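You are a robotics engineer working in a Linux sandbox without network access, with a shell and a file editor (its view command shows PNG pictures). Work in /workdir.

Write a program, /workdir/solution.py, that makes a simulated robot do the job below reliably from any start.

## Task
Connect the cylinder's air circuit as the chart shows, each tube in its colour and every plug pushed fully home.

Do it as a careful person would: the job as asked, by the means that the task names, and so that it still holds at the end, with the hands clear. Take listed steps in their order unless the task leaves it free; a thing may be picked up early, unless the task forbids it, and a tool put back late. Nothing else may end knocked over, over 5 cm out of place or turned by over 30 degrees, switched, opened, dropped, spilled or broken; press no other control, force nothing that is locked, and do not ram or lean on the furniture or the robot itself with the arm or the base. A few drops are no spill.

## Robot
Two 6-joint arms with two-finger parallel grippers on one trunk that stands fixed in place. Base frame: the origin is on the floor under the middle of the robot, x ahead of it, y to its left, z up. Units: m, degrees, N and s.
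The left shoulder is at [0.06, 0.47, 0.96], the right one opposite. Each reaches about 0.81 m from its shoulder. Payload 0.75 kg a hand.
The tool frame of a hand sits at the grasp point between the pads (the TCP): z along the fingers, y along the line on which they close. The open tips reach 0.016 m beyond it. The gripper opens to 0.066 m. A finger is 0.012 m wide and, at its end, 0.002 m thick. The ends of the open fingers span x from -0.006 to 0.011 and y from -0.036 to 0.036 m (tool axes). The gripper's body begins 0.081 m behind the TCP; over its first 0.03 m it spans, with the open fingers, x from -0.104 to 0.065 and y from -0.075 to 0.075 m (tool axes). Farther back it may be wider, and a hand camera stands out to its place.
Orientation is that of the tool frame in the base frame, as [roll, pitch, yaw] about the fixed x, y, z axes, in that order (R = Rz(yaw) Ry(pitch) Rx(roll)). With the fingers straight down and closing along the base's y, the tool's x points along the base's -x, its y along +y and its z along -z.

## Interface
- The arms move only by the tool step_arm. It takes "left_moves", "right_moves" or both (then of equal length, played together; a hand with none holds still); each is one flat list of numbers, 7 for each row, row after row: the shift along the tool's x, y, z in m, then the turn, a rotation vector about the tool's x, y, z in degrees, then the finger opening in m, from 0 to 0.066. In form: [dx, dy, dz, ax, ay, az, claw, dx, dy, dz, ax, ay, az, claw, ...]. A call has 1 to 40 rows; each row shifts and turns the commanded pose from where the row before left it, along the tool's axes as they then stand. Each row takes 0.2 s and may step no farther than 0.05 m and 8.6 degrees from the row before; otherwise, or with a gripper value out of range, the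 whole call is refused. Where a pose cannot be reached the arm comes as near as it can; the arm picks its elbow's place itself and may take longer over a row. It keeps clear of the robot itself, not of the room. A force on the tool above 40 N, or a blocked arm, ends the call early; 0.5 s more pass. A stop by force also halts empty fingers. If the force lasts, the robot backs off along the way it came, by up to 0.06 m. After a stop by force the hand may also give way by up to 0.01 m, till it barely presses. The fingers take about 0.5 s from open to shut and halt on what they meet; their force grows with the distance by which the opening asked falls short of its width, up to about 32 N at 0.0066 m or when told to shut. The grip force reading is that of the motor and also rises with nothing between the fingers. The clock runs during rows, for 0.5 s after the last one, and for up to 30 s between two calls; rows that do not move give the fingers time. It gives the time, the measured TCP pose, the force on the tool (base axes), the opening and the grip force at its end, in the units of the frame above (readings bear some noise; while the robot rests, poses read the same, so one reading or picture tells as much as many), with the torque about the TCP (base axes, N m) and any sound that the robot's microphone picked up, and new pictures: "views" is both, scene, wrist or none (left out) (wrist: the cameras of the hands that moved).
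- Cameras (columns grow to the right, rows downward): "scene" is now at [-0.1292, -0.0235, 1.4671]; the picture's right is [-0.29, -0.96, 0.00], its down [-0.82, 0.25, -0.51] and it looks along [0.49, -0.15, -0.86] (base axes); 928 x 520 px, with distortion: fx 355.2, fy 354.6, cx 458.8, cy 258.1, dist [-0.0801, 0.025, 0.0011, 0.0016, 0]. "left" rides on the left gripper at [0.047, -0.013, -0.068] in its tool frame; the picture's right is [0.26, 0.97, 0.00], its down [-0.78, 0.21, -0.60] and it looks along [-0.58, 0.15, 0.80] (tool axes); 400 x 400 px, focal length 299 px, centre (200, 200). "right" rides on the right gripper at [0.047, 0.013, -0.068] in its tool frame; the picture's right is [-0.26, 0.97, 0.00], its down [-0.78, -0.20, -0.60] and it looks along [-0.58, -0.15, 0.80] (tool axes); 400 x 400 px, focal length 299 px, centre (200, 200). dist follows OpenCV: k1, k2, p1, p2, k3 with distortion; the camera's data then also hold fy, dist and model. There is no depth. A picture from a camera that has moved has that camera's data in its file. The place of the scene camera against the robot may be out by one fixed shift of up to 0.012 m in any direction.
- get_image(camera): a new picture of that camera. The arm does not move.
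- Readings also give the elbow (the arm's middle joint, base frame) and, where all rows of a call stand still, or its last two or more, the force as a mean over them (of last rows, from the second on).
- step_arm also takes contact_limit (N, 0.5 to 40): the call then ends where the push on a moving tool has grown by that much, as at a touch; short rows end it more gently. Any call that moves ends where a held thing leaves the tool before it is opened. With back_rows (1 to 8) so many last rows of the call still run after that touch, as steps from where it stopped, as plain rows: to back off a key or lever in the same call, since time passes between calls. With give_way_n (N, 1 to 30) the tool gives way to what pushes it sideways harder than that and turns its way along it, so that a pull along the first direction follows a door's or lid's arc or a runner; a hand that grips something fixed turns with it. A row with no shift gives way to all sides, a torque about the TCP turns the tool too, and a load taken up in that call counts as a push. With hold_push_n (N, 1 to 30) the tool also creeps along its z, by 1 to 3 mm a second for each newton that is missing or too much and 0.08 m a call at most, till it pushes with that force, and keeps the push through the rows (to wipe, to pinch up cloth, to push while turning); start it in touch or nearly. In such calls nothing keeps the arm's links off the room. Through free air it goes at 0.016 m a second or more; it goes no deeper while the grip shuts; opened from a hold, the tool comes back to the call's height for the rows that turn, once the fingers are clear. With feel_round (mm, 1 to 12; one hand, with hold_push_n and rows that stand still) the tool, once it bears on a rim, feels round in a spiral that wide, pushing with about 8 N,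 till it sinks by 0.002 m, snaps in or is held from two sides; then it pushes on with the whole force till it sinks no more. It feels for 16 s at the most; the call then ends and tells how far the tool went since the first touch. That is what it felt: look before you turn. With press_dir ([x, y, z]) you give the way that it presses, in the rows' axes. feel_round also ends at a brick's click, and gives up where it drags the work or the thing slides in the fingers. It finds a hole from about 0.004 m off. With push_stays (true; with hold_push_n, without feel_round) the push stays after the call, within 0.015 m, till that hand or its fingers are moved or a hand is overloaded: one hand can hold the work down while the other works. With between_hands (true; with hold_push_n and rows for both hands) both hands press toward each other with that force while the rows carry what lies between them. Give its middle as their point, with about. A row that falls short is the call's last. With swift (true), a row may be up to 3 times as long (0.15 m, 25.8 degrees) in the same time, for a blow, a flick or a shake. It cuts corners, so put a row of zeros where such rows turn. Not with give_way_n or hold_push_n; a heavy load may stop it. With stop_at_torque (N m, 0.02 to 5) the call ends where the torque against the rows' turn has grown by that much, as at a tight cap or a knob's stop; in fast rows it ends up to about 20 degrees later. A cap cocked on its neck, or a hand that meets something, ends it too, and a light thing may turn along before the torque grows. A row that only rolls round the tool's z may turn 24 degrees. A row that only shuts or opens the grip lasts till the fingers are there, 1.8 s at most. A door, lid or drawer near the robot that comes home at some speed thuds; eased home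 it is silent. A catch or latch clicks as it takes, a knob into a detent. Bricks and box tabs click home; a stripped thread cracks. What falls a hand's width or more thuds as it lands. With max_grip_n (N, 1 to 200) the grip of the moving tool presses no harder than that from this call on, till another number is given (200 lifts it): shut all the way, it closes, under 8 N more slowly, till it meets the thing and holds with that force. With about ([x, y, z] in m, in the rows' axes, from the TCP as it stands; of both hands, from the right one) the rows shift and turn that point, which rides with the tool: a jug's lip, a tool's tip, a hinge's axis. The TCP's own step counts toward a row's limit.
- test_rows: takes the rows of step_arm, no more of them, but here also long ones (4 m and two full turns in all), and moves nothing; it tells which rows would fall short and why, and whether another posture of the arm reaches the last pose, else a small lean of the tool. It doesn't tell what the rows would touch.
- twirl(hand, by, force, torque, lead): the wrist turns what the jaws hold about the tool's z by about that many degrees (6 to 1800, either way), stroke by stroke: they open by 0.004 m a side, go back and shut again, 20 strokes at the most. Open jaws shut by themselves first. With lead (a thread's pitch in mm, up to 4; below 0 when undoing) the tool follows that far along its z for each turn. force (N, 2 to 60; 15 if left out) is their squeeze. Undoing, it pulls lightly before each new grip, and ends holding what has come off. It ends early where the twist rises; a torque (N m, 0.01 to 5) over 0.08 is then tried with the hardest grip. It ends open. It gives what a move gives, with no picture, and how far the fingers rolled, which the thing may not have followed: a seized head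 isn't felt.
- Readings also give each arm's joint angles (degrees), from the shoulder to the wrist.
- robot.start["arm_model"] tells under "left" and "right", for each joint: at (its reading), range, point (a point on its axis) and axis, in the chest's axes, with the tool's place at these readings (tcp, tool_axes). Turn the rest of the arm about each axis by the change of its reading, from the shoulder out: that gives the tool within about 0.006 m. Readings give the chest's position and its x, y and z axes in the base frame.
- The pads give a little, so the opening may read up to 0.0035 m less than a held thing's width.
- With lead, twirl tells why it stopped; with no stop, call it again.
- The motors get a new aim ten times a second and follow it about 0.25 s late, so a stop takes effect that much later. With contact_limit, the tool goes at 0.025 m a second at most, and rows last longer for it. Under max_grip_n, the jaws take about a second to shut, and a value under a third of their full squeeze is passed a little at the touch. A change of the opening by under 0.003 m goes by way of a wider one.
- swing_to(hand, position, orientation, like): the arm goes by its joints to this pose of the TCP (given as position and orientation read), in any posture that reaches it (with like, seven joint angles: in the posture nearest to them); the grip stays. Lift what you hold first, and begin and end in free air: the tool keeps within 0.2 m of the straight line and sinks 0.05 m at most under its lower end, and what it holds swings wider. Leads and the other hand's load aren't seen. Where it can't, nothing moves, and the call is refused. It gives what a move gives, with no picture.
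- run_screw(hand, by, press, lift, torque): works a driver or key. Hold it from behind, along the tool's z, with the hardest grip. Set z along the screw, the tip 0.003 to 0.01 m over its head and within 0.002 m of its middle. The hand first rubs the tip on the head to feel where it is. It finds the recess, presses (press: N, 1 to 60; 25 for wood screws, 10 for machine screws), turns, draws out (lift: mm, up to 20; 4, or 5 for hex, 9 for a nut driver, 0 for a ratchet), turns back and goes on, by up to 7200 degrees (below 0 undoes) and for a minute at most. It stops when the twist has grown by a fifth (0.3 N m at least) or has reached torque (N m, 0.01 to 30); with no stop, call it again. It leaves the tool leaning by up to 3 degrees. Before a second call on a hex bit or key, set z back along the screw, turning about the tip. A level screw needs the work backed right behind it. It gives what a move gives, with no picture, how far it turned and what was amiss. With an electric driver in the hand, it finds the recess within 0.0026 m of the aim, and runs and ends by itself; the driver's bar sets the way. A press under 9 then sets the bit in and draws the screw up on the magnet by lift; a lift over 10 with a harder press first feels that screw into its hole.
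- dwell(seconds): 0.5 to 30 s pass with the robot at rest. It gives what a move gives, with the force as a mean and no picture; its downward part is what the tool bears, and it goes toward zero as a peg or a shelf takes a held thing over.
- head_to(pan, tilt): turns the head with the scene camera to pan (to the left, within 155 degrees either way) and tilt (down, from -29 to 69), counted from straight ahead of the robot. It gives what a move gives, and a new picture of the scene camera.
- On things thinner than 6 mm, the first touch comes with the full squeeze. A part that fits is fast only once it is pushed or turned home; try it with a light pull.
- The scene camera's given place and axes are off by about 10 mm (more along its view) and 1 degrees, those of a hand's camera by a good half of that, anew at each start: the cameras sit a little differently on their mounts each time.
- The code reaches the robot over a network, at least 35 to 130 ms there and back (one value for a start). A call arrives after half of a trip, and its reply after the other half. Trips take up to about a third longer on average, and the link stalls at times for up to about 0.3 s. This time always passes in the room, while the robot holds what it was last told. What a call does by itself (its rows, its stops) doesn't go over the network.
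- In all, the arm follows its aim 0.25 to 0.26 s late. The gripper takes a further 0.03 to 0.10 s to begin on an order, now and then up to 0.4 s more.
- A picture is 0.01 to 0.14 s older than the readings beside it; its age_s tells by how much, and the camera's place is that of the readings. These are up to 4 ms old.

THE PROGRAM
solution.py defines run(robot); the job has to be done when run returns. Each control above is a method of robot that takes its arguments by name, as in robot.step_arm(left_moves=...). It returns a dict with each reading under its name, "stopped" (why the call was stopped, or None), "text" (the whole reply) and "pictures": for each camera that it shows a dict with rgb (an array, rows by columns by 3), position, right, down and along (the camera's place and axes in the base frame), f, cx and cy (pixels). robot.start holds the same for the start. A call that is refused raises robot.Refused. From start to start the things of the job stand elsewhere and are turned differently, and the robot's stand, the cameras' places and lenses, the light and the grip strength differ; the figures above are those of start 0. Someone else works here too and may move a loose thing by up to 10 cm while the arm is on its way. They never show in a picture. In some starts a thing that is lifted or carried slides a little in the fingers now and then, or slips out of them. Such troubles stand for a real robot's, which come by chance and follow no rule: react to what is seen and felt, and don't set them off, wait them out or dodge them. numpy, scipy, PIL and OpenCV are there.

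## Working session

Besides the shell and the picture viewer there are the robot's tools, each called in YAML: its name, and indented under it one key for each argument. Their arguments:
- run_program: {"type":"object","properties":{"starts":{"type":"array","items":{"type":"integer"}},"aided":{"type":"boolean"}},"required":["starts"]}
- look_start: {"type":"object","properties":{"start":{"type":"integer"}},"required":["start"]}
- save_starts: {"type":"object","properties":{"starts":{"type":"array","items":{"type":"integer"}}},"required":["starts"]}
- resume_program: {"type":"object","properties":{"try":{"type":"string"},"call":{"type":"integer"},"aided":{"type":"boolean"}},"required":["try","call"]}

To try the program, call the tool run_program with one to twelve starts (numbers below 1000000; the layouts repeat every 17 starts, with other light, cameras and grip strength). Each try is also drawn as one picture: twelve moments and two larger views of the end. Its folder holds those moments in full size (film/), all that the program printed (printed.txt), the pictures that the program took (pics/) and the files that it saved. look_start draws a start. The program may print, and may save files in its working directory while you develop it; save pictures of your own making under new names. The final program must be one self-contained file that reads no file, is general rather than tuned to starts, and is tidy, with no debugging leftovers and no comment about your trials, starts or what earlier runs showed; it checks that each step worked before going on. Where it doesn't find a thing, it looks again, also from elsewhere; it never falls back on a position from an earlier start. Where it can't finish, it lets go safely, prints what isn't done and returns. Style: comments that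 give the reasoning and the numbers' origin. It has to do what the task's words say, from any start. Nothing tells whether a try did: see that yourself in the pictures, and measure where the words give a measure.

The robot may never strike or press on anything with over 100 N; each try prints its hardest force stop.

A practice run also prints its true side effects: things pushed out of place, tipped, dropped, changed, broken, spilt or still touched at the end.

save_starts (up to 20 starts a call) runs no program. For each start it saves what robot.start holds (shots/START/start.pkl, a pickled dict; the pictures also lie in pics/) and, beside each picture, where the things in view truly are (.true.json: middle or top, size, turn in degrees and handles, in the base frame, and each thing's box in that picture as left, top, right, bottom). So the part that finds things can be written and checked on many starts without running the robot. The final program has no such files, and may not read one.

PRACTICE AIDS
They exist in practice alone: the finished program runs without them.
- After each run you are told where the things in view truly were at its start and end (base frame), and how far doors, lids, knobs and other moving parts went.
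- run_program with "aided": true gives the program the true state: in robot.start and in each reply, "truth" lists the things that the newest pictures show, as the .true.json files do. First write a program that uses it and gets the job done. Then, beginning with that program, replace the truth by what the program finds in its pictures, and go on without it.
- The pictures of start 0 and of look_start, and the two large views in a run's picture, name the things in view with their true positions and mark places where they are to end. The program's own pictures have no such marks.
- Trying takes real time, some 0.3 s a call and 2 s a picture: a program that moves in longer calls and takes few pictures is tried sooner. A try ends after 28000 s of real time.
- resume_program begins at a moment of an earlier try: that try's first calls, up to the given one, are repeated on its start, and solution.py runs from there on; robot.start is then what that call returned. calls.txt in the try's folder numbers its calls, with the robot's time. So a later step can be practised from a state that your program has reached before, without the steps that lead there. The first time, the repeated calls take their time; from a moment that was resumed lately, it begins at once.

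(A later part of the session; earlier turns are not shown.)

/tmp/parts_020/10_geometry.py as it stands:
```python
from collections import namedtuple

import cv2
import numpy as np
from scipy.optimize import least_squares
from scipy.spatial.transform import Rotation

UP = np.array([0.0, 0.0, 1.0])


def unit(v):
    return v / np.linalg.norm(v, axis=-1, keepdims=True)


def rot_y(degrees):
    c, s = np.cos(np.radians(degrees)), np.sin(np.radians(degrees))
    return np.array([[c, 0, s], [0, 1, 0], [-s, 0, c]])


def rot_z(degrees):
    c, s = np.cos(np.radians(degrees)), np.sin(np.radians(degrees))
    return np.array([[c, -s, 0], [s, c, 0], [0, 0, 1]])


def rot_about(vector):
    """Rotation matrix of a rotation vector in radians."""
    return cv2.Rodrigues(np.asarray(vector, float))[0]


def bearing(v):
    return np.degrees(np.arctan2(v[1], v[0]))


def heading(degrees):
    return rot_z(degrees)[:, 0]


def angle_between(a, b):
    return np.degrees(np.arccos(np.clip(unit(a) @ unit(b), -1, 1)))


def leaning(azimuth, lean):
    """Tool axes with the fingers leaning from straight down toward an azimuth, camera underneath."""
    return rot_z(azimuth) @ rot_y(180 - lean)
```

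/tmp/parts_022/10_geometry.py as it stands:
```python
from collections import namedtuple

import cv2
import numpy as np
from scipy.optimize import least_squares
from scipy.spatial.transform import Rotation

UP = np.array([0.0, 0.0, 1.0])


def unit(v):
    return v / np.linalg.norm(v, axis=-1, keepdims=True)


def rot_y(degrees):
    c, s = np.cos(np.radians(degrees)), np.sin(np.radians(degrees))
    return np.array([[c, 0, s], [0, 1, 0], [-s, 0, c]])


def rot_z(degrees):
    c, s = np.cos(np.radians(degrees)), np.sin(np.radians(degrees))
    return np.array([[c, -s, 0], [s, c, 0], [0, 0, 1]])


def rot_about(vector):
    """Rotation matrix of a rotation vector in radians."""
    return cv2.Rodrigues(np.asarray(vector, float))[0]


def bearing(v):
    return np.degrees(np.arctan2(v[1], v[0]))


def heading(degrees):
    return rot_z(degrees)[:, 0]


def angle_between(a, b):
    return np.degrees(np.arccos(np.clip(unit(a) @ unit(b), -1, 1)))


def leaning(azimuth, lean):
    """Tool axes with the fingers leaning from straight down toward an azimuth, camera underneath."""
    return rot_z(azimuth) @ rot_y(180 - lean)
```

```bash
cd /workdir/dev && cat parts/10_geometry.py parts/20_arm.py
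```

```text
from collections import namedtuple
from itertools import product

import cv2
import numpy as np
from scipy.optimize import least_squares
from scipy.spatial.transform import Rotation

UP = np.array([0.0, 0.0, 1.0])


def unit(v):
    return v / np.linalg.norm(v, axis=-1, keepdims=True)


def rot_y(degrees):
    c, s = np.cos(np.radians(degrees)), np.sin(np.radians(degrees))
    return np.array([[c, 0, s], [0, 1, 0], [-s, 0, c]])


def rot_z(degrees):
    c, s = np.cos(np.radians(degrees)), np.sin(np.radians(degrees))
    return np.array([[c, -s, 0], [s, c, 0], [0, 0, 1]])


def rot_about(vector):
    """Rotation matrix of a rotation vector in radians."""
    return cv2.Rodrigues(np.asarray(vector, float))[0]


def bearing(v):
    return np.degrees(np.arctan2(v[1], v[0]))


def heading(degrees):
    return rot_z(degrees)[:, 0]


def angle_between(a, b):
    return np.degrees(np.arccos(np.clip(unit(a) @ unit(b), -1, 1)))


def leaning(azimuth, lean):
    """Tool axes with the fingers leaning from straight down toward an azimuth, camera underneath."""
    return rot_z(azimuth) @ rot_y(180 - lean)


# Link lengths and joint ranges from robot.start["arm_model"]; its third joint is fixed and left out.
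UPPER_ARM, ELBOW_CRANK, FOREARM, HAND = 0.3059, 11.31, 0.300, 0.1997
SHOULDER = {"left": np.array([0.06, 0.47, 0.96]), "right": np.array([0.06, -0.47, 0.96])}
MIRROR = {"left": np.array([-1, 1, 1, -1, 1, -1]), "right": np.ones(6)}
JOINT_LOW = np.array([-170, -98, 24, -168, -100, -170])
JOINT_HIGH = np.array([170, 67, 168, 168, 121, 170])
# How far the joints yield to a load, N m per radian: measured as torque against the lag of the readings.
STIFFNESS = np.array([290, 230, 200, 40, 140, 40.0])


def forward(hand, joints):
    """TCP, tool axes, elbow and wrist at these joint angles."""
    q = joints * MIRROR[hand]
    axes = rot_z(q[0])
    elbow = SHOULDER[hand] + (axes @ rot_y(q[1] + ELBOW_CRANK))[:, 2] * UPPER_ARM
    axes = axes @ rot_y(q[1] + q[2])
    wrist = elbow + axes[:, 2] * FOREARM
    axes = axes @ rot_z(q[3]) @ rot_y(q[4]) @ rot_z(q[5])
    return wrist + axes[:, 2] * HAND, axes, elbow, wrist


def inverse(hand, place, axes, near=None):
    """Joint angles for a pose, of the two wrist postures the one nearer to `near`; None if out of reach."""
    reach = place - axes[:, 2] * HAND - SHOULDER[hand]
    d = np.linalg.norm(reach)
    if not 0.05 < d < UPPER_ARM + FOREARM:
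        return None
    bend = np.degrees(np.arccos((d * d - UPPER_ARM**2 - FOREARM**2) / (2 * UPPER_ARM * FOREARM)))
    rise = np.degrees(np.arccos(reach[2] / d) - np.arccos((d * d + UPPER_ARM**2 - FOREARM**2) / (2 * d * UPPER_ARM)))
    m = (rot_z(bearing(reach)) @ rot_y(rise + bend)).T @ axes
    roll, pitch = bearing(m[:, 2]), np.degrees(np.arccos(np.clip(m[2, 2], -1, 1)))
    spin = bearing(((rot_z(roll) @ rot_y(pitch)).T @ m)[:, 0])
    found = []
    for wrist in ((roll, pitch, spin), (roll + 180, -pitch, spin + 180)):
        q = np.array([bearing(reach), rise - ELBOW_CRANK, bend + ELBOW_CRANK, *wrist]) * MIRROR[hand]
        q[3:] = (q[3:] + 180) % 360 - 180
        if np.all((JOINT_LOW <= q) & (q <= JOINT_HIGH)):
            found.append(q)
    near = np.zeros(6) if near is None else near
    return min(found, key=lambda q: np.abs(q - near)[3:].sum() + abs(q[3]), default=None)


def jacobian(hand, joints):
    """Shift of the TCP (rows 0-2) and turn of the tool (rows 3-5) for each radian of each joint."""
    place, axes = forward(hand, joints)[:2]
    columns = []
    for step in np.eye(6) * 0.01:
        p, a = forward(hand, joints + step)[:2]
        columns.append(np.r_[p - place, cv2.Rodrigues(a @ axes.T)[0].ravel()] / np.radians(0.01))
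    return np.array(columns).T


def with_wrist_fixed(hand, joints, place):
    """These joint angles with the first three changed so that the TCP is at `place`."""
    q = joints.copy()
    for _ in range(12):
        miss = place - forward(hand, q)[0]
        if np.linalg.norm(miss) < 1e-5:
            break
        q[:3] += np.clip(np.degrees(np.linalg.lstsq(jacobian(hand, q)[:3, :3], miss, rcond=0.02)[0]), -8, 8)
        q = np.clip(q, JOINT_LOW, JOINT_HIGH)
    return q


class Arm:
    """One arm, moved by its joints so that their friction and give can be allowed for.

    A joint only starts to turn once its aim leads it by the friction's dead band. So each aim
    is the wanted angle, plus that lead toward the side the joint is to turn to, plus a bias
    (sag and the like) that is learned from where each free move came to rest.
    """

    def __init__(self, robot, hand):
        self.robot, self.hand = robot, hand
        self.bias, self.side = np.zeros(6), np.zeros(6)
        # A plug snaps as it latches, and pops if it is torn out again.
        self.snapped = self.popped = False
        self.wanted = np.delete(robot.start[hand + "_joint angles"], 2).astype(float)
        self.read(robot.start)
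        self.opening = self.gap
        self.command, self.aim, self.command_known = (self.place, self.axes), self.joints, True

    def read(self, reply):
        h = self.hand
        self.reply = reply
        self.snapped |= "snap" in str(reply.get("heard"))
        self.popped |= "pop" in str(reply.get("heard"))
        self.place = np.array(reply[h + "_position"])
        self.axes = Rotation.from_euler("xyz", reply[h + "_orientation"], degrees=True).as_matrix()
        self.gap = reply[h + "_finger_gap"]
        self.force, self.moment = np.array(reply[h + "_force"]), np.array(reply[h + "_moment"])
        q = np.delete(reply[h + "_joint angles"], 2).astype(float)
        # With the wrist nearly straight its two roll joints trade angles freely; that is no error.
        if np.abs(q - self.wanted)[[3, 5]].max() < 15:
            q[[3, 5]] = self.wanted[[3, 5]]
        # The joint readings are rounded to 0.1 degrees, 1 mm at the hand; the TCP's reading is finer.
        self.joints = with_wrist_fixed(h, q, self.place)

    def dead_band(self, joints):
        """Lead at which each joint starts to turn, in degrees; the shoulder's grows with its load."""
        lever = np.linalg.norm((forward(self.hand, joints)[3] - SHOULDER[self.hand])[:2])
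        return np.array([0.1, 2.1 * lever, 0.25, 0.0, 0.15, 0.0])

    def send(self, aims, **options):
        """Plays joint aims as rows of step_arm; False if the robot stopped early.

        The robot rounds rows to 0.1 mm and 0.01 degrees. They are rounded here first, so that
        the commanded pose, from which each row starts, stays known.
        """
        rows = []
        place, axes = self.command
        for aim in aims:
            goal, goal_axes = forward(self.hand, aim)[:2]
            turn = np.degrees(np.linalg.norm(cv2.Rodrigues(axes.T @ goal_axes)[0]))
            for left in range(int(1 + max(np.linalg.norm(goal - place) / 0.049, turn / 8.5)), 0, -1):
                shift = np.round((goal - place) @ axes / left, 4)
                turn = np.round(np.degrees(cv2.Rodrigues(axes.T @ goal_axes)[0].ravel()) / left, 2)
                rows.append([*shift, *turn, self.opening])
                place, axes = place + axes @ shift, axes @ rot_about(np.radians(turn))
        self.command, self.aim = (place, axes), aims[-1]
        for first in range(0, len(rows), 40):
            moves = {self.hand + "_moves": [float(x) for row in rows[first:first + 40] for x in row]}
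            self.read(self.robot.step_arm(**moves, **options))
            if self.reply["stopped"] or "out of reach" in self.reply["text"]:
                self.rest()
                return False
        return True

    def wait(self, seconds):
        self.read(self.robot.dwell(seconds=seconds))

    def rest(self):
        """After a move that the robot ended by itself, its command is where the hand is."""
        self.wanted = np.delete(self.reply[self.hand + "_joint angles"], 2).astype(float)
        self.command, self.aim = (self.place, self.axes), self.joints

    def feel_round(self):
        """Lets the robot feel for a hole under the hand. If that ends without a stop, it leaves the command unknown."""
        moves = {self.hand + "_moves": [0, 0, 0, 0, 0, 0, self.opening] * 5}
        self.read(self.robot.step_arm(**moves, hold_push_n=5, feel_round=4, press_dir=(-UP @ self.command[1]).tolist()))
        self.rest()
        self.command_known = bool(self.reply["stopped"])

    def resume(self):
        """Takes up free movement from where the hand is. An unknown command is guessed, until the next swing sets it."""
        self.wanted = self.joints
        if not self.command_known:
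            self.aim = self.joints + self.bias
            self.command = forward(self.hand, self.aim)[:2]

    def swing(self, joints):
        """Goes to these joint angles by an absolute command, which also clears what error the rows have summed up."""
        place, axes = forward(self.hand, joints + self.bias)[:2]
        orientation = Rotation.from_matrix(axes).as_euler("xyz", degrees=True)
        try:
            reply = self.robot.swing_to(hand=self.hand, position=place.tolist(), orientation=orientation.tolist(),
                                        like=np.insert(joints, 2, 0).tolist())
        except self.robot.Refused:
            return
        self.wanted = joints
        self.read(reply)
        self.command, self.aim, self.command_known = (place, axes), joints + self.bias, True
        if reply["stopped"]:
            self.rest()

    def follow(self, path, push=None, **options):
        """Moves through joint angles. With `push` (N, base axes) the hand ends pressing so on what it meets."""
        aims, anchor = [], self.joints.copy()
        for q in path:
            turning = np.abs(q - anchor) > [0.03, 0.12, 0.06, 0.1, 0.1, 0.1]
            self.side[turning] = np.sign(q - anchor)[turning]
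            anchor[turning] = q[turning]
            aims.append(q + self.bias + self.side * self.dead_band(q))
        if push is not None:
            aims[-1] = aims[-1] + np.degrees(jacobian(self.hand, path[-1])[:3].T @ push / STIFFNESS)
        self.wanted = path[-1]
        done = self.send(aims, **options)
        if done and push is None and self.command_known:
            self.bias = np.clip(self.bias + (self.wanted - self.joints) * [1, 1, 1, 0, 0.5, 0], -3, 3)
        return done

    def bear(self, upward, lever, sway=0.0):
        """Shifts the aim so that the hand, touching at `lever` from the TCP, is pushed up with this force beyond friction.

        The arm is far stiffer along its reach than up and down, so an aim that merely lies lower would
        also push sideways. Friction still leaves some 8 N of side force unknown; a sideways push
        of `sway` N that goes round twice passes through the point where there is none.
        """
        j = jacobian(self.hand, self.joints)

        def lead(force, moment):
            return np.degrees(j.T @ np.r_[force, moment] / STIFFNESS)

        turning = np.linalg.solve(j[:3, :3], -UP) * np.sign(upward)
        friction = np.r_[np.tanh(2 * turning), 0, 0, 0] * self.dead_band(self.joints)
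        centre = self.aim + friction + lead(self.force - UP * upward, self.moment - np.cross(lever, UP * upward))
        reach = rot_z(bearing(self.place - SHOULDER[self.hand]))
        circle = [reach @ (heading(60 * i) * [1, 0.6, 0]) * sway * min(1, i / 2, (14 - i) / 3) for i in range(15 if sway else 1)]
        return self.send([centre + lead(force, np.cross(lever, force)) for force in circle])

    def path_to(self, place, goal, start=None, step=0.025):
        """Joint path on which the TCP goes straight to `place` while the wrist joints turn evenly to those of `goal`."""
        q = self.joints if start is None else start
        begin, wrist = forward(self.hand, q)[0], q[3:].copy()
        n = int(1 + max(np.linalg.norm(place - begin) / step, np.linalg.norm(goal[3:] - wrist) / 6))
        path = []
        for i in range(1, n + 1):
            q = with_wrist_fixed(self.hand, np.r_[q[:3], wrist + (goal[3:] - wrist) * i / n], begin + (place - begin) * i / n)
            path.append(q)
        return path

    def pursue(self, plan):
        """Follows the path that `plan` gives. Where the wrist passes through straight the robot may break off; then it plans anew."""
        for _ in range(3):
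            path = plan()
            if path and self.follow(path):
                return True
            if not path or self.reply["stopped"]:
                break
        return False

    def travel(self, place, axes, step=0.025):
        def plan():
            goal = inverse(self.hand, place, axes, self.joints)
            return None if goal is None else self.path_to(place, goal, step=step)

        return self.pursue(plan)

    def nearby(self, place, turn=(0, 0, 0)):
        """Joint angles for a place close by, with the tool turned a little from how it was last wanted.

        The solution is damped and cares little for yaw, as the wrist is often nearly straight, where it cannot yaw.
        """
        q, weights = self.wanted.copy(), np.array([1, 1, 1, 0.1, 0.1, 0.02])
        axes = rot_about(turn) @ forward(self.hand, q)[1]
        for _ in range(3):
            j = jacobian(self.hand, q) * weights[:, None]
            p, a = forward(self.hand, q)[:2]
            miss = np.r_[place - p, cv2.Rodrigues(axes @ a.T)[0].ravel()] * weights
            q += np.degrees(np.linalg.solve(j.T @ j + 0.02**2 * np.eye(6), j.T @ miss))
        return with_wrist_fixed(self.hand, np.clip(q, JOINT_LOW, JOINT_HIGH), place)

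    def settle(self, place, across=0.0007, height=0.0015, tries=5):
        """Small moves until the TCP reads within these distances of `place`. False if the hand runs into something."""
        for _ in range(tries):
            miss = place - self.place
            if np.hypot(*miss[:2]) < across and abs(miss[2]) < height:
                break
            # Reversing the shoulder for a small error of height would spoil more than it mends.
            self.follow([self.nearby(place - UP * miss[2] * (abs(miss[2]) < height))])
            if self.reply["stopped"] or self.force[2] > 15:
                return False
        return True
```

```bash
cd /workdir/dev && cat parts/30_bench.py parts/35_plan.py
```

```text
# The circuit on the chart: tube colour and its two ports. M is the main valve, P the push-button
# valve, A and B the distributor, C and R the cylinder's ends.
CIRCUIT = [("red", "R", "M2"), ("red", "C", "M4"), ("yellow", "M14", "P2"), ("blue", "P1", "A"), ("blue", "M1", "B")]
PORT_COLOUR = {name: colour for colour, *ports in CIRCUIT for name in ports}

# The board is one fixed assembly, square to the bench. Its measures are in mm from the top of port
# M14, taken from the hand cameras' pictures: ports as (x, y), parts as (x0, x1, y0, y1, top).
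TABLE, PORT_TOP = 0.740, 0.791
PORTS = {name: np.array([x, y, 0]) / 1000 for name, (x, y) in {
    "M14": (0, 0), "M1": (-26, -64), "M4": (26, -42), "M2": (26, -88), "C": (140, 69), "R": (140, -51),
    "P2": (50, 102), "P1": (50, 144), "B": (-35, 114), "A": (-35, 164)}.items()}
PARTS = {name: np.array(box) / 1000 for name, box in {
    "plate": (-100, 173, -135, 220, -35), "valve": (-56, 42, -109, 17, -13), "silencers": (-78, -56, -92, -35, -18),
    "button valve": (17, 66, 77, 205, -13), "button": (34, 66, 170, 202, 10), "distributor": (-63, -17, 88, 185, -13),
    "hose": (-92, -63, 170, 186, -15), "cylinder": (112, 150, -110, 88, -13)}.items()}

# The chart is 0.42 m wide and leans back by 30 degrees.
CHART_HALF_WIDTH, CHART_LEAN = 0.21, 0.57
# The robot's own deck, with the margin that test_rows keeps from it.
DECK_FRONT, DECK_TOP = 0.178, 0.86

# A plug is a coloured sleeve, a hex nut and a stem. Its middle is where sleeve and nut meet.
SLEEVE, PLUG_RADIUS, TIP, STEM = 0.018, 0.0063, 0.020, 0.012
# A tube lets its free plug lie this far from the port of the other; held up, that plug hangs below and ahead of the hand.
TETHER, HANGS_BELOW, HANGS_AHEAD = 0.31, 0.33, 0.06
# The two corners of a finger's end in the tool frame, the one on the camera's side first.
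FINGERTIP = np.array([[0.0072, 0, 0.016], [-0.0022, 0, 0.016]])


def hand_points(hand, opening):
    """Points on the outside of a hand, in its tool frame; the first eight are the fingertips' corners."""
    def box(xs, ys, zs):
        return [(x, y, z) for x in xs for y in ys for z in zs]

    points = []
    for share in (0, 0.15, 0.3, 0.5, 0.75, 1):
        x, y = FINGERTIP[:, 0] + np.array([0.024, -0.027]) * share, opening / 2 + 0.002 + 0.028 * share
        points += box(x, (-y, -opening / 2, opening / 2, y), [FINGERTIP[0, 2] - 0.074 * share])
    camera = -0.013 if hand == "left" else 0.013
    points += box((0.04, 0.065), camera + np.array([-0.012, 0, 0.012]), (-0.068, -0.09))
    points += box((-0.02, 0.02), np.linspace(-0.075, 0.075, 11), (-0.081, -0.108))
    points += box((-0.12, -0.1, -0.08, -0.05), (-0.02, -0.007, 0.007, 0.02), (-0.107, -0.13, -0.15))
    points += box((-0.035, 0.035), (-0.035, 0, 0.035), (-0.13, -0.16, -0.19, -0.22))
    return np.array(points)


class Bench:
    """Where the board is, which ports are plugged, and how high things stand on the bench."""

    def __init__(self, origin, chart, chart_yaw, plugged=()):
        self.origin, self.chart, self.chart_yaw, self.plugged = origin, chart, chart_yaw, set(plugged)
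        # Ports in which a plug may stand without being latched.
        self.doubtful = set()
        # Grasps that have failed, each with its plug.
        self.missed = []

    def port(self, name):
        return self.origin + PORTS[name]

    def fixed_colour(self, colour):
        """Points on things of this colour that might be taken for a lying plug: seated plugs, blue collars, the supply hose."""
        seated = [self.port(name) + UP * h for name in self.plugged for h in (0.013, 0.021) if PORT_COLOUR[name] == colour]
        hose = [self.origin + [x, 0.178, z] for x, z in ((-0.066, -0.022), (-0.075, -0.022), (-0.084, -0.024), (-0.087, -0.032))]
        return seated + ([self.port(name) - UP * 0.003 for name in PORTS] + hose) * (colour == "blue")

    def height(self, points, margin=0.0):
        """Top of what stands under each point or within `margin` of it."""
        ports = [(x - 0.008, x + 0.008, y - 0.008, y + 0.008, 0.035 * (name in self.plugged)) for name, (x, y, _) in PORTS.items()]
        x0, x1, y0, y1, top = np.array([*PARTS.values(), *ports]).T
        x, y = np.moveaxis(points[..., None, :2] - self.origin[:2], -1, 0)
        margin = np.asarray(margin)[..., None]
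        over = (x0 - margin < x) & (x < x1 + margin) & (y0 - margin < y) & (y < y1 + margin)
        behind, along, _ = np.moveaxis((points - self.chart) @ rot_z(self.chart_yaw), -1, 0)
        chart = TABLE + (behind + margin[..., 0] + 0.01) / CHART_LEAN * (np.abs(along) < CHART_HALF_WIDTH + margin[..., 0] + 0.01)
        deck = DECK_TOP * (points[..., 0] < DECK_FRONT + margin[..., 0])
        return np.maximum.reduce([np.where(over, PORT_TOP + top, TABLE).max(-1), chart, deck])

    def clearance(self, hand, place, axes, opening, slack=0.003):
        """Least height of the hand, its fingertips apart, over what is within `slack`. Far from them its place is less sure."""
        local = hand_points(hand, opening)[8:]
        points = place + local @ axes.T
        return (points[:, 2] - self.height(points, slack + 0.08 * np.linalg.norm(local, axis=1))).min()


def within_reach(hand, place, axes, near=None):
    """Joint angles for a pose if the arm has room there for the small moves that follow, else None."""
    q = inverse(hand, place, axes, near)
    margin = np.array([5, 3, 6, 8, 5, 8])
    return q if q is not None and np.all((JOINT_LOW + margin <= q) & (q <= JOINT_HIGH - margin)) else None


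def seat(slant, flipped=False):
    """Middle and direction, in the tool frame, of a plug that is well gripped with the fingers at `slant` to it.

    The fingertips reach past the axis by nearly the plug's radius, and stay behind the nut:
    gripped by the nut, which is wider than the sleeve, a plug pivots at a light touch.
    """
    s, c = np.sin(np.radians(slant)), np.cos(np.radians(slant))
    tip, below = np.array([[s, 0, c], [-c, 0, s]]) * [-1 if flipped else 1, 1, 1]
    return tip * ((FINGERTIP @ tip).max() + 0.003) + below * ((FINGERTIP @ below).max() - 0.0057), tip


def plugging_pose(port, azimuth, slant):
    """TCP and tool axes with a plug home in a port."""
    axes = leaning(azimuth, slant)
    return port + UP * (TIP - STEM) - axes @ seat(slant)[0], axes


Plug = namedtuple("Plug", "middle tip")

# The fingers' slant to a plug, in degrees, the best first. At the port it is also their lean from upright.
# Below 50 the gripper's motor meets the table at the grasp; above 66 the camera no longer sees the port.
PLUGGING_SLANTS = (55, 52, 58, 61, 64, 66)
GRASP_OPENING = 0.026

# `swing` is how far the hand is turned off the plug's direction; the closing pads bring the plug into line.
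# `along` moves the grasp from the sleeve toward the tip; `slack` is the room kept beside the fingers.
Grasp = namedtuple("Grasp", "cost hand slant flipped swing roll along opening slack", defaults=(False, 0, 0, 0, GRASP_OPENING, 0.003))
# Where there is no room for that, a plug can still be fetched out with the fingers less open: by its sleeve,
# by the tube right behind it or by its stem. As (along, opening, the slants that keep the fingers off the rest).
TIGHT_GRIPS = ((0, 0.019, (75, 90, 105)), (-0.019, 0.014, (75, 90)), (0.0255, 0.014, (90, 105)))


def lie_alike(a, b):
    """Whether two sightings are of one plug that has not moved, within the scene camera's scatter."""
    return np.linalg.norm(a.middle - b.middle) < 0.012 and angle_between(a.tip, b.tip) < 30


def approach(bench, hand, name, slant):
    """Azimuth from which this hand has room to push a plug into a port at this slant, or None.

    If it can, the wrist stays bent by 10 degrees: when it is straight, feeling for the bore sets it spinning.
    """
    port = bench.port(name)
    for least_bend, turn in product((10, 0), (0, -6, 6, -12, 12, -18, 18)):
        azimuth = bearing(port - SHOULDER[hand]) + turn
        place, axes = plugging_pose(port, azimuth, slant)
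        joints = within_reach(hand, place, axes)
        if (joints is not None and abs(joints[4]) >= least_bend and within_reach(hand, place + UP * 0.06, axes) is not None
                and bench.clearance(hand, place, axes, GRASP_OPENING) > 0.006):
            return azimuth
    return None


def grasp_pose(plug, grasp):
    """TCP and tool axes for a grasp of this plug."""
    tip = rot_z(grasp.swing) @ plug.tip
    above = rot_about(tip * np.radians(grasp.roll)) @ unit(UP - tip * tip[2])
    s, c = np.sin(np.radians(grasp.slant)), np.cos(np.radians(grasp.slant))
    z, x = c * tip - s * above, (s * tip + c * above) * (-1 if grasp.flipped else 1)
    axes = np.c_[x, np.cross(z, x), z]
    return plug.middle + plug.tip * grasp.along - axes @ seat(grasp.slant, grasp.flipped)[0], axes


def can_grasp(bench, plug, grasp):
    place, axes = grasp_pose(plug, grasp)
    if any(within_reach(grasp.hand, place + UP * h, axes) is None for h in (0, 0.07)):
        return False
    fingertips = place + hand_points(grasp.hand, grasp.opening)[:8] @ axes.T
    return ((fingertips[:, 2] - bench.height(fingertips, grasp.slack)).min() > -0.004
            and bench.clearance(grasp.hand, place, axes, grasp.opening, grasp.slack) > 0.003 + max(grasp.slack, 0))


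def best_grasp(bench, plug, ways, rolls=(0, -8, 8), tight=False):
    """The most forgiving grasp that is in reach and clear, or None. `ways` lists (cost, hand, slant, flipped)."""
    choices = [Grasp(cost + (swing / 12) ** 2 + abs(roll) / 5, *way, swing, roll)
               for (cost, *way), swing, roll in product(ways, (0, -10, 10, -20, 20, -28, 28), rolls)]
    if tight:
        # As a last resort the fingers may brush the board: they are wedges, and the arm gives.
        choices += [Grasp(cost + 5 + abs(swing) / 8 + abs(roll) / 12 - 1500 * slack, *way, swing, roll, along, opening, slack)
                    for (cost, *way), swing, roll, (along, opening, slants), slack
                    in product(ways, (0, -12, 12), (0, -12, 12, -24, 24), TIGHT_GRIPS, (0.002, 0, -0.003)) if way[1] in slants]
    missed = [old for where, old in bench.missed if lie_alike(where, plug)]

    def cost(new):
        """A grasp much like one that failed here gives way to others."""
        return new.cost + 3 * sum((old.hand, old.along, old.opening) == (new.hand, new.along, new.opening)
                                  and abs(old.swing - new.swing) + abs(old.slant - new.slant) <= 10 for old in missed)

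    return next((grasp._replace(cost=cost(grasp)) for grasp in sorted(choices, key=cost) if can_grasp(bench, plug, grasp)), None)


def plugging_ways(bench, name):
    """The ways to hold a plug in which it can go straight on into this port."""
    return [(abs(slant - 55) / 5, hand, slant, False) for hand in SHOULDER for slant in PLUGGING_SLANTS
            if approach(bench, hand, name, slant) is not None]


# Ways to hold a plug that is only handed over, and ways to hold one that is only laid somewhere better.
LIFTING_WAYS = [(abs(slant - 65) / 15, hand, slant, False) for hand in SHOULDER for slant in (65, 55, 75, 90)]
CARRYING_WAYS = [(abs(slant - 90) / 15, hand, slant, flipped) for hand in SHOULDER
                 for slant, flipped in ((90, False), (75, False), (105, False), (60, False), (90, True), (75, True), (105, True))]


def ways_of(hand, ways):
    return [way for way in ways if way[1] == hand]


def hanging_pose(hand, point):
    """TCP and azimuth from which a tube's free plug hangs at this point."""
    azimuth = bearing(point - SHOULDER[hand])
    return point - heading(azimuth) * HANGS_AHEAD + UP * HANGS_BELOW, azimuth


def landing(site):
    """Where to set a free plug down so that it is dragged to a site; dragging is what turns it to point away from its port."""
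    return site.middle + site.tip * 0.05


def over_landing(site):
    """Where the free plug hangs before it comes down aslant, so that it topples with its tip away from the port."""
    return landing(site) + site.tip * 0.035 + UP * 0.045


def can_hang(hand, site):
    place, azimuth = hanging_pose(hand, over_landing(site))
    return all(within_reach(hand, place + UP * h, leaning(azimuth, 55)) is not None for h in (-0.03, 0.02))


def is_open_table(bench, point):
    """Whether a point is well clear of the board, the chart, and the bench's edges, 0.23 m in front of port M14 and 0.5 m to either side."""
    x, y, _ = point - bench.origin
    return x > -0.16 and abs(y - 0.04) < 0.47 and bench.height(point, 0.03) <= TABLE


def grasp_cost(bench, plug, ways):
    grasp = best_grasp(bench, plug, ways, (0,))
    return grasp.cost if grasp else 12


def tail_sites(bench, anchor, ways, distance):
    """Where, at this distance from port `anchor` and pointing away from it, a plug is well grasped in one of these ways.

    Gives (cost, plug), the best first. A tail only lands near where it is aimed, so each site counts by its surroundings.
    """
    plugs = [Plug(bench.port(anchor) * [1, 1, 0] + heading(a) * distance + UP * (TABLE + PLUG_RADIUS), heading(a)) for a in range(0, 360, 10)]
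    usable = [is_open_table(bench, plug.middle) and is_open_table(bench, landing(plug)) for plug in plugs]
    costs = np.array([np.mean([grasp_cost(bench, Plug(plug.middle, rot_z(turn) @ plug.tip), ways) for turn in (-25, 0, 25)]) if good else 12
                      for plug, good in zip(plugs, usable)])
    around = (np.roll(costs, 1) + 2 * costs + np.roll(costs, -1)) / 4
    return [(around[i], plugs[i]) for i in np.argsort(around) if costs[i] < 12]


def rest_sites(bench, ways):
    """Like tail_sites, for a tube with both ends free: beside the board and pointing at it."""
    plugs = [Plug(np.r_[bench.origin[:2] + [x, 0.04 + 0.25 * side], TABLE + PLUG_RADIUS], heading(turn - 90 * side))
             for side in (-1, 1) for x in (-0.05, 0, 0.05) for turn in (-25, 0, 25)]
    return sorted(((cost, plug) for plug in plugs if (cost := grasp_cost(bench, plug, ways)) < 12), key=lambda site: site[0])


def resting_sites(bench, anchor, ways):
    """Where to lay down a plug of the tube that is plugged in at `anchor`, or of a loose one."""
    return tail_sites(bench, anchor, ways, TETHER - 0.03) if anchor else rest_sites(bench, ways)


def laying_site(bench, sites, hand, slant, flipped):
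    """The best of these sites, turned a little if need be, at which a hand can lay down a plug that it holds so; or None."""
    turned = [(cost + abs(turn) / 8, Plug(site.middle, rot_z(turn) @ site.tip)) for cost, site in sites for turn in (0, -15, 15, -30, 30)]
    return next((site for site in sorted(turned, key=lambda site: site[0]) if can_grasp(bench, site[1], Grasp(0, hand, slant, flipped))), None)


Route = namedtuple("Route", "cost hand port ways site")


def routes(bench, ports):
    """By which hand and into which of its ports a tube's next plug can go, and where its other plug is then to lie."""
    free, found = [name for name in ports if name not in bench.plugged], []
    for name in free:
        ways, sites = plugging_ways(bench, name), [(0, None)]
        if len(free) == 2:
            after = Bench(bench.origin, bench.chart, bench.chart_yaw, bench.plugged | {name})
            sites = tail_sites(after, name, plugging_ways(after, free[free[0] == name]), TETHER)
        for hand in SHOULDER:
            best = next(((cost, site) for cost, site in sites if site is None or can_hang(hand, site)), None)
            if best and ways_of(hand, ways):
                found.append(Route(best[0], hand, name, ways_of(hand, ways), best[1]))
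    return found
```

```bash
cd /workdir/dev && cat parts/40_vision.py
```

```text
def lookup(image, pixels):
    """Values of an image at these pixels; zero outside it."""
    flat = np.clip(pixels, -9, 9999).astype(np.float32).reshape(-1, pixels.shape[-2], 2)
    return cv2.remap(image, flat, None, cv2.INTER_LINEAR).reshape(pixels.shape[:-1] + image.shape[2:])


class View:
    """A picture with its camera, whose place and axes can be corrected by a shift and a turn in its own frame."""

    def __init__(self, picture, shift=(0, 0, 0), turn=np.eye(3)):
        axes = np.column_stack([picture[key] for key in ("right", "down", "along")])
        self.place, self.axes = picture["position"] + axes @ shift, axes @ turn
        self.focal = np.array([picture["f"], picture.get("fy", picture["f"])])
        self.centre = np.array([picture["cx"], picture["cy"]]) - 0.5
        self.distortion = np.array(picture.get("dist", np.zeros(5)), float)
        rgb = picture["rgb"].astype(np.float32)
        # Bench, board and wall are grey, so the nearly grey pixels give the camera's colour cast.
        high = rgb.max(2)
        grey = (high - rgb.min(2) < 0.25 * high) & (high > 70) & (high < 245)
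        if grey.sum() > 500:
            rgb /= np.median(rgb[grey] / rgb[grey].mean(1, keepdims=True), 0)
        r, g, b = np.moveaxis(rgb, 2, 0)
        self.rgb, self.light, self.edge_maps = rgb, rgb.max(2), {}
        # Each tint is about zero on grey and on the other colours, and is scaled so that on its own
        # colour it equals the brightness.
        self.tint = {"red": (r - 1.3 * g + 0.3 * b) / 0.8, "yellow": (np.minimum(r, g) - b) / 0.7,
                     "blue": (b - np.maximum(r, g)) / 0.5, "teal": (g - r - np.abs(g - b)) / 0.55,
                     "green": (g - np.maximum(r, b)) / 0.45}

    def share(self, colour, blur=0.6):
        """How much of each pixel has this colour, from 0 to 1, whether in light or in shade."""
        return cv2.GaussianBlur(np.clip(self.tint[colour] / (self.light + 8), 0, 1), (0, 0), blur)

    def edges(self, blur):
        """Crests of the colour gradient, from 0 to 1, as vectors at twice the gradient's angle, so that its sign drops out."""
        if blur not in self.edge_maps:
            # The square root evens out the grain between light and shade.
            image = cv2.GaussianBlur(np.sqrt(self.rgb + 8), (0, 0), blur)
            x, y = (cv2.Sobel(image, -1, *order) * blur / 8 for order in ((1, 0), (0, 1)))
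            size = np.sqrt((x * x + y * y).sum(2)) + 1e-6
            crest = (size / (cv2.dilate(size, np.ones((3, 3))) + 0.02)) ** 2 * size / (size + 0.15)
            self.edge_maps[blur] = np.dstack([(x * x - y * y).sum(2), 2 * (x * y).sum(2)]) * (crest / size**2)[..., None]
        return self.edge_maps[blur]

    def project(self, points):
        local = (points - self.place) @ self.axes
        x, y = np.moveaxis(local[..., :2] / np.maximum(local[..., 2:], 1e-3), -1, 0)
        if self.distortion.any():
            k1, k2, p1, p2, k3 = self.distortion
            rr = x * x + y * y
            radial = 1 + rr * (k1 + rr * (k2 + rr * k3))
            x, y = x * radial + 2 * p1 * x * y + p2 * (rr + 2 * x * x), y * radial + p1 * (rr + 2 * y * y) + 2 * p2 * x * y
        return np.stack([x, y], -1) * self.focal + self.centre

    def shows(self, pixels, margin=0):
        return np.all((margin <= pixels) & (pixels <= np.array(self.light.shape[::-1]) - 1 - margin), -1)

    def sample(self, image, points):
        return lookup(image, self.project(points))

    def rays(self, pixels):
        flat = cv2.undistortPoints(((pixels - self.centre) / self.focal).reshape(-1, 1, 2), np.eye(3), self.distortion)[:, 0]
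        return unit(np.c_[flat, np.ones(len(flat))] @ self.axes.T)

    def pixel_size(self, point):
        return (point - self.place) @ self.axes[:, 2] / self.focal[0]


def climb(score, spread, stages, firmness, count=600):
    """Parameters near zero that give the best score, found by the cross-entropy method.

    `score` takes rows of parameters and a stage, from coarse to fine. `spread` is how far each
    parameter is expected from zero; straying by that much costs `firmness` of the score.
    """
    random = np.random.default_rng(0)
    mean, scatter = np.zeros(len(spread)), np.eye(len(spread))
    for stage in stages:
        trials = random.multivariate_normal(mean, scatter, count, method="cholesky")
        value = score(trials * spread, stage) - firmness * (trials**2).sum(1)
        best = trials[np.argsort(-value)[:count // 12]] - mean
        mean, scatter = mean + best.mean(0), 0.75 * best.T @ best / len(best) + 0.25 * scatter
    return mean * spread


def camera_shift(view, place, axes, gap):
    """How far a hand camera sits from its given place, by the outline of the open black fingers."""
    front, rear = FINGERTIP + [0, gap / 2, 0]
    outline = [front + [0.0024, 0.0062, -0.011], front + [0, 0.002, 0], front, rear, rear + [-0.0027, 0, -0.011]]
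    pairs = np.array([a + np.outer([i, i + 0.1], b - a) / (count + 1)
                      for a, b, count in zip(outline, outline[1:], (6, 1, 6, 4)) for i in range(1, count + 1)])
    points = place + np.r_[pairs, pairs[:, ::-1] * [1, -1, 1]].reshape(-1, 3) @ axes.T
    light = np.sqrt(np.minimum(cv2.GaussianBlur(view.light, (0, 0), 0.6), 110) / 110)

    def score(trials, width):
        pixels = view.project(points - (trials @ view.axes.T)[:, None])
        outward = unit(pixels[:, 1::2] - pixels[:, ::2])[..., ::-1] * [-1, 1]
        return np.mean([lookup(light, pixels[:, ::2] + outward * w) - lookup(light, pixels[:, ::2] - outward * w)
                        for w in (width / 2, width)], (0, 2))

    return climb(score, np.array([0.005, 0.005, 0.012]), [16] * 3 + [8] * 4 + [4] * 4 + [1.5] * 8, 0.002, 2400)


BOARD_MARKS = {
    "blue": np.array(list(PORTS.values())) - UP * 0.003,
    "green": np.array([[0.05, 0.186, -0.001]]),
    "teal": np.array([[x, y, -0.013] for x, y in ((0.03, -0.015), (0.03, -0.065), (-0.005, -0.022), (-0.02, -0.092), (-0.042, -0.085))]),
}
# Coloured spots of the chart's drawing, in mm to the left of the middle of its foot and above it.
CHART_MARKS = {colour: np.array([(h * CHART_LEAN, y, h) for y, h in spots]) / 1000 for colour, spots in {
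    "green": [(150, 123)], "teal": [(-58, 63), (-142, 60), (-113, 86)], "yellow": [(23, 127), (-9, 104)],
    "blue": [(142, 155), (183, 121), (42, 53), (-42, 43)], "red": [(27, 179), (-31, 158), (-89, 136), (-138, 144)]}.items()}


def marks_match(view, maps, marks, place):
    """Mean share of the right colour at a thing's marks, where `place` carries them from the thing's frame."""
    return np.concatenate([view.sample(maps[colour], place(spots)) for colour, spots in marks.items()], -1).mean(-1)


def find_marked(view, marks, xs, ys, height, yaws):
    """Match, place and yaw of the thing with these marks, searched for all over the ranges `xs` and `ys`."""
    grid = np.stack(np.meshgrid(np.arange(*xs, 0.004), np.arange(*ys, 0.004), [height]), -1).reshape(-1, 1, 3)
    maps = {colour: view.share(colour, 0.005 / view.pixel_size(grid.mean((0, 1)))) for colour in marks}
    match = np.array([marks_match(view, maps, marks, lambda spots: grid + spots @ rot_z(yaw).T) for yaw in yaws])
    i, j = np.unravel_index(match.argmax(), match.shape)
    return match[i, j], grid[j, 0], yaws[i]


def find_chart(view, origin):
    """Match, foot and yaw of the chart, which stands behind the board."""
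    return find_marked(view, CHART_MARKS, origin[0] + np.array([0.12, 0.42]), origin[1] + np.array([-0.3, 0.35]), TABLE, range(-12, 13, 2))


def fit_board(view, origin, pivot, shift, turn):
    """Place of port M14, turn about `pivot` that brings the board onto its picture, and how well it matches.

    `shift` (m) and `turn` (degrees) are the errors to be expected.
    """
    blurs = [0.012] * 3 + [0.008] * 4 + [0.005] * 6 + [0.0035] * 10
    maps = {blur: {colour: view.share(colour, blur / view.pixel_size(origin)) for colour in BOARD_MARKS} for blur in set(blurs)}

    def score(trials, blur):
        turns = Rotation.from_rotvec(trials[:, 3:]).as_matrix().transpose(0, 2, 1)
        return marks_match(view, maps[blur], BOARD_MARKS, lambda spots: pivot + (origin + trials[:, None, :3] + spots - pivot) @ turns)

    best = climb(score, np.repeat([shift, np.radians(turn)], 3), blurs, 0.001, 2400)
    return origin + best[:3], rot_about(best[3:]), score(best[None], blurs[-1])[0]


def fit_port(view, port, spread, depth, name=None):
    """Middle of a port's top, from its blue collar and the light ring round its bore, and how well they match.

    It is expected within `spread` of `port` across the line of sight, and within `depth` along it.
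    Given its `name`, the rest of the board has to fit round it, so that no neighbour is taken for it.
    """
    around = np.array([heading(a) for a in range(0, 360, 15)])
    ray, side = unit(port - view.place), unit(np.cross(UP, port - view.place))
    sight, reach = np.array([side, np.cross(side, ray), ray]), np.array([spread, spread, depth])
    flanks = np.array([sign * side * 0.0075 - UP * down for sign in (-1, 1) for down in (0.002, 0.004, 0.006)])
    outline = np.r_[around * 0.0075, around * 0.0039, flanks]
    outward = np.r_[around, -around, np.repeat([-side, side], 3, 0)]

    tubes = cv2.dilate((view.share("red") + view.share("yellow") > 0.35).astype(np.float32), np.ones((3, 3)))

    def contrast(image, places, width, used):
        """How much bluer it is just inside the outline than just outside.

        Neither the picture's border nor a tube in front must count as an edge. What a tube hides counts as a faint one.
        """
        inner, outer = (view.project(places[:, None] + outline[used] + outward[used] * w) for w in (-width, width))
        step = (lookup(image, inner) - lookup(image, outer)) * (view.shows(inner) & view.shows(outer))
        return (step + (0.15 - step) * np.maximum(lookup(tubes, inner), lookup(tubes, outer))).mean(1)

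    # First the best place on a grid that reaches twice as far as expected, then the exact edges.
    counts = (2 * reach / [0.0008, 0.0008, 0.005] + 0.5).astype(int)
    grid = np.stack(np.meshgrid(*[np.arange(-n, n + 1) * 2 / max(n, 1) for n in counts]), -1).reshape(-1, 3)
    grid = grid[np.linalg.norm(grid, axis=1) <= 2]
    places = port + grid * reach @ sight
    rough = contrast(view.share("blue", 1.2), places, 0.0016, slice(0, None, 2)) - 0.02 * (grid**2).sum(1)
    if name:
        maps = {colour: view.share(colour, 0.002 / view.pixel_size(port)) for colour in BOARD_MARKS}
        rough += 2 * marks_match(view, maps, BOARD_MARKS, lambda spots: places[:, None] - PORTS[name] + spots)
    port = places[rough.argmax()]
    used = view.shows(view.project(port + outline), 6)
    if used.sum() < 16:
        return port, 0
    tint = cv2.GaussianBlur(view.tint["blue"], (0, 0), 0.6)
    tint /= max(np.percentile(view.sample(tint, port + around * 0.0057), 85), 30)
    port = port + climb(lambda trials, width: contrast(tint, port + trials @ sight, width, used),
                        np.minimum(reach, [0.002, 0.002, 0.004]), [0.0012] * 5 + [0.0007] * 12, 0.0005) @ sight
    return port, contrast(view.share("blue"), port[None], 0.0012, used)[0]


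def refine_board(view, origin, turn, pivot):
    """Like fit_board, but exact, from the single ports in a hand camera's view. The third value is how many ports agree."""
    layout = np.array(list(PORTS.values()))

    def places(x):
        return pivot + (x[:3] + layout - pivot) @ rot_about(x[3:]).T

    x = np.r_[origin, cv2.Rodrigues(turn)[0].ravel()]
    for spread in (0.008, 0.003):
        fits = [fit_port(view, port, spread, spread) for port in places(x)]
        seen, weight = view.project(np.array([port for port, _ in fits])), np.array([[match > 0.13] for _, match in fits])
        fit = least_squares(lambda x: np.r_[((view.project(places(x)) - seen) * weight).ravel(), x[3:] / 0.15], x, loss="soft_l1", x_scale=0.01)
        x = fit.x
    return x[:3], rot_about(x[3:]), (weight[:, 0] & (np.linalg.norm(view.project(places(x)) - seen, axis=1) < 2)).sum()


# A plug's look from afar, as (distance ahead of its middle in mm, distance aside, weight): colour on the
# sleeve and on the tube behind it, none beside them or on the metal ahead.
PLUG_PATTERN = np.array([(s, t, 1 / 12) for s in (-2.5, -7, -11.5, -16) for t in (-4, 0, 4)]
                        + [(s, 0, 0.5 / 3) for s in (-23, -27, -31)]
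                        + [(s, t, -0.8 / 6) for s in (-3, -9, -15) for t in (-10, 10)]
                        + [(s, t, -0.6 / 5) for s, t in ((4, -4), (4, 4), (7, 0), (11, 0), (16, 0))]
                        + [(s, t, -0.4 / 4) for s in (-24, -29) for t in (-6.5, 6.5)])


def find_plugs(view, colour, locate, tips, size, hidden=()):
    """Plugs of a colour as (match, plug), the best first.

    `locate` gives the place of a sleeve that is seen along a ray, or None; `tips` are the directions it may
    point in; `size` is about what a pixel spans there. Colour near `hidden` points is left out.
    """
    share = view.share(colour, 0.4)
    for point in hidden:
        if view.pixel_size(point) > 1e-4:
            cv2.circle(share, np.round(view.project(point) * 8).astype(int), int(8 * 0.009 / view.pixel_size(point)), 0, -1, shift=3)
    blurred = cv2.GaussianBlur(share, (0, 0), np.clip(0.004 / size, 1.2, 12))
    peaks = np.argwhere((blurred > 0.3) & (blurred == cv2.dilate(blurred, np.ones((5, 5)))))[:, ::-1]
    nudges = np.array([(x, y, 0) for x in (-4, -2, 0, 2, 4) for y in (-4, -2, 0, 2, 4)]) @ view.axes.T / 1000
    found = []
    for ray in view.rays(peaks.astype(float)) if len(peaks) else ():
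        sleeve = locate(ray)
        if sleeve is not None:
            pattern = (tips[:, None] * (PLUG_PATTERN[:, :1] + 9.5) + unit(np.cross(tips, ray))[:, None] * PLUG_PATTERN[:, 1:2]) / 1000
            match = view.sample(share, sleeve + nudges[:, None, None] + pattern) @ PLUG_PATTERN[:, 2]
            i, j = np.unravel_index(match.argmax(), match.shape)
            sleeve = locate(unit(sleeve + nudges[i] - view.place))
            found += [] if sleeve is None else [(match[i, j], Plug(sleeve + tips[j] * 0.0095, tips[j]))]
    distinct = []
    for match, plug in sorted(found, key=lambda pair: -pair[0]):
        if all(np.linalg.norm(plug.middle - other.middle) > 0.02 for _, other in distinct):
            distinct.append((match, plug))
    return distinct


def find_lying(view, colour, bench):
    """Plugs that lie anywhere on the bench, taken to rest on whatever stands there."""
    def locate(ray):
        if ray[2] > -0.25:
            return None
        levels = np.arange(PORT_TOP - 0.013, TABLE - 0.001, -0.002)
        line = view.place + np.outer((levels + PLUG_RADIUS - view.place[2]) / ray[2], ray)
        sleeve = line[np.argmax(bench.height(line) >= levels - 0.001)]
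        return sleeve if sleeve[2] > bench.height(sleeve) else None

    size = (view.place[2] - TABLE) / max(-view.axes[2, 2], 0.6) / view.focal[0]
    return find_plugs(view, colour, locate, np.array([heading(a) for a in range(0, 360, 10)]), size, bench.fixed_colour(colour))


def find_near(view, colour, bench, expected, within, axis):
    """The plug that is seen best within this distance of an expected one, perhaps turned about `axis`; or None."""
    sleeve = expected.middle - expected.tip * 0.0095

    def locate(ray):
        place = view.place + ray * (ray @ (sleeve - view.place))
        return place if np.linalg.norm(place - sleeve) < within else None

    tips = np.array([rot_about(axis * np.radians(a)) @ expected.tip for a in range(0, 360, 10)])
    for rough, plug in find_plugs(view, colour, locate, tips, view.pixel_size(sleeve), bench.fixed_colour(colour))[:3]:
        # The colours tell the distance only roughly, so the fit is made twice.
        for depth in (within / 2, 0.004):
            *plug, match = fit_plug(view, colour, *plug, (0.003, depth, 0.003), 8)
        dbg('  near %.2f %.2f' % (rough, match), mm(plug[0] - expected.middle), 'yaw %.0f->%.0f pitch %.0f' % (bearing(expected.tip), bearing(plug[1]), np.degrees(np.arcsin(plug[1][2])))) #D
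        dbg_pic(view, 'near', [plug[0], plug[0] + plug[1] * TIP, plug[0] - plug[1] * SLEEVE], [expected.middle]) #D
        if rough > 0.6 and match > 0.25:
            # A finger that hides part of the sleeve makes it look thin, and so too far off.
            ray = unit(plug[0] - view.place)
            beyond = (plug[0] - expected.middle) @ ray
            return Plug(plug[0] - ray * beyond * (beyond > 0.7 * within), plug[1])
    dbg_pic(view, 'notfound', [], [expected.middle]) #D
    return None


def plug_model():
    """Points along a plug's edges, with x toward the eye and z toward the tip, and a point just beyond each.

    The first 28 go round the coloured sleeve, the next 16 lie on the stem, the rest on the hex nut.
    An edge is given by its ends as (radius, degrees round, distance ahead of the middle) and a number of points.
    """
    r, back = PLUG_RADIUS * 1000, -SLEEVE * 1000
    nut, end = (TIP - STEM) * 1000, TIP * 1000
    sleeve = [(r, 86, 0), (r, 86, back + 3), (4.5, 86, back), (2.8, 86, back)]
    sleeve += [(radius, -angle, ahead) for radius, angle, ahead in reversed(sleeve)] + [(r, 0, 0), sleeve[0]]
    edges = list(zip(sleeve, sleeve[1:], (8, 2, 1, 0, 1, 2, 8, 3, 3)))
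    for side in (-1, 1):
        edges += [((2.9, 88 * side, nut + 1.5), (2.9, 88 * side, end - 0.6), 6), ((2.4, 0, end), (2.4, 45 * side, end), 2)]
    edges += [((7.5, a, ahead), (7.5, a + 60, ahead), 4) for a in (-90, -30, 30) for ahead in (0, nut)]
    edges += [((7.5, a, 0), (7.5, a, nut), 3) for a in (-90, -30, 30, 90)]
    pairs = []
    for *ends, count in edges:
        a, b = (heading(angle) * radius + UP * ahead for radius, angle, ahead in ends)
        pairs += [a + np.outer([i, i + 0.1], b - a) / (count + 1) for i in range(1, count + 1)]
    return np.array(pairs) / 1000


PLUG_MODEL = plug_model()


def plug_edges(view, middles, tips, rolls, count=None):
    """Pixels on the edges of plugs in these poses, and the edges' normals there, outward on the sleeve."""
    aside = unit(np.cross(tips, middles - view.place))
    near = np.cross(tips, aside)
    c, s = np.cos(rolls)[:, None], np.sin(rolls)[:, None]
    model = PLUG_MODEL[:count].reshape(-1, 3)
    points = np.concatenate([model[:88] @ np.stack([near, aside, tips], 1),
                             model[88:] @ np.stack([c * near + s * aside, c * aside - s * near, tips], 1)], 1)
    pixels = view.project(middles[:, None] + points)
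    return pixels[:, ::2], unit(pixels[:, 1::2] - pixels[:, ::2])[..., ::-1] * [-1, 1]


def fit_plug(view, colour, middle, tip, shift, turn):
    """Middle and direction of a plug expected within `shift` (m) and `turn` (degrees) of these, and how well it matches.

    The sleeve's colour finds it. Its pitch toward the camera only shows in the nut's edges, so a second fit takes all edges.
    """
    aside = unit(np.cross(tip, middle - view.place))
    frame = np.array([aside, np.cross(aside, tip), tip])
    size = view.pixel_size(middle)

    def poses(trials):
        sight = np.array([aside, unit(middle - view.place), tip])
        return middle + trials[:, :3] @ sight, unit(tip + trials[:, 3:5] @ frame[:2]), trials[:, 5]

    def colour_step(trials, width, image):
        pixels, outward = plug_edges(view, *poses(trials), 28)
        outward *= max(width / size, 1.3)
        return (lookup(image, pixels - outward) - lookup(image, pixels + outward)).mean(1)

    def edge_strength(trials, blur):
        pixels, normals = plug_edges(view, *poses(trials))
        x, y = np.moveaxis(normals, -1, 0)
        return np.maximum((lookup(view.edges(blur), pixels) * np.stack([x * x - y * y, 2 * x * y], -1)).sum(-1), 0).mean(1)

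    share = view.share(colour)
    spread = np.r_[np.broadcast_to(shift, 3), np.radians([turn, 3, 1])]
    best = climb(lambda trials, width: colour_step(trials, width, share), spread, [0.002] * 4 + [0.001] * 8, 0.003)
    middle, tip, _ = (x[0] for x in poses(best[None]))
    best = climb(edge_strength, np.r_[0.0005, 0.004, 0.0005, np.radians([1.5, 7, 15])], [1.6] * 5 + [1.0] * 6 + [0.7] * 12, 0.0005, 1200)[None]
    middles, tips, _ = poses(best)
    return middles[0], tips[0], min(edge_strength(best, 0.7)[0], colour_step(best, 0.001, share)[0])


def stands_in(view, bench, name):
    """How much of the right colour shows where a port's plug would have its sleeve, give or take 3 mm."""
    nudges = np.array([(x, y, 0) for x in (-0.003, 0, 0.003) for y in (-0.003, 0, 0.003)])
    sleeve = bench.port(name) + [(0, y, h) for y in (-0.003, 0, 0.003) for h in (0.014, 0.018, 0.022)]
    return view.sample(view.share(PORT_COLOUR[name]), sleeve + nudges[:, None]).mean(1).max()


def gaps_along_tube(view, colour, start, ends):
    """For each of `ends`, the widest break in pixels on the best way to it from `start` along this colour."""
    distance = cv2.distanceTransform((view.share(colour, 0.4) < 0.17).astype(np.uint8), cv2.DIST_L2, 5)
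    columns, rows = np.clip(np.round(view.project(np.array([start, *ends]))), 0, np.array(distance.shape[::-1]) - 1).astype(int).T
    gaps = np.zeros(len(ends))
    for reach in range(1, 16):
        parts = cv2.connectedComponents((distance <= reach).astype(np.uint8))[1][rows, columns]
        gaps += 2 * ((parts[1:] != parts[0]) | (parts[0] == 0))
    return gaps
```

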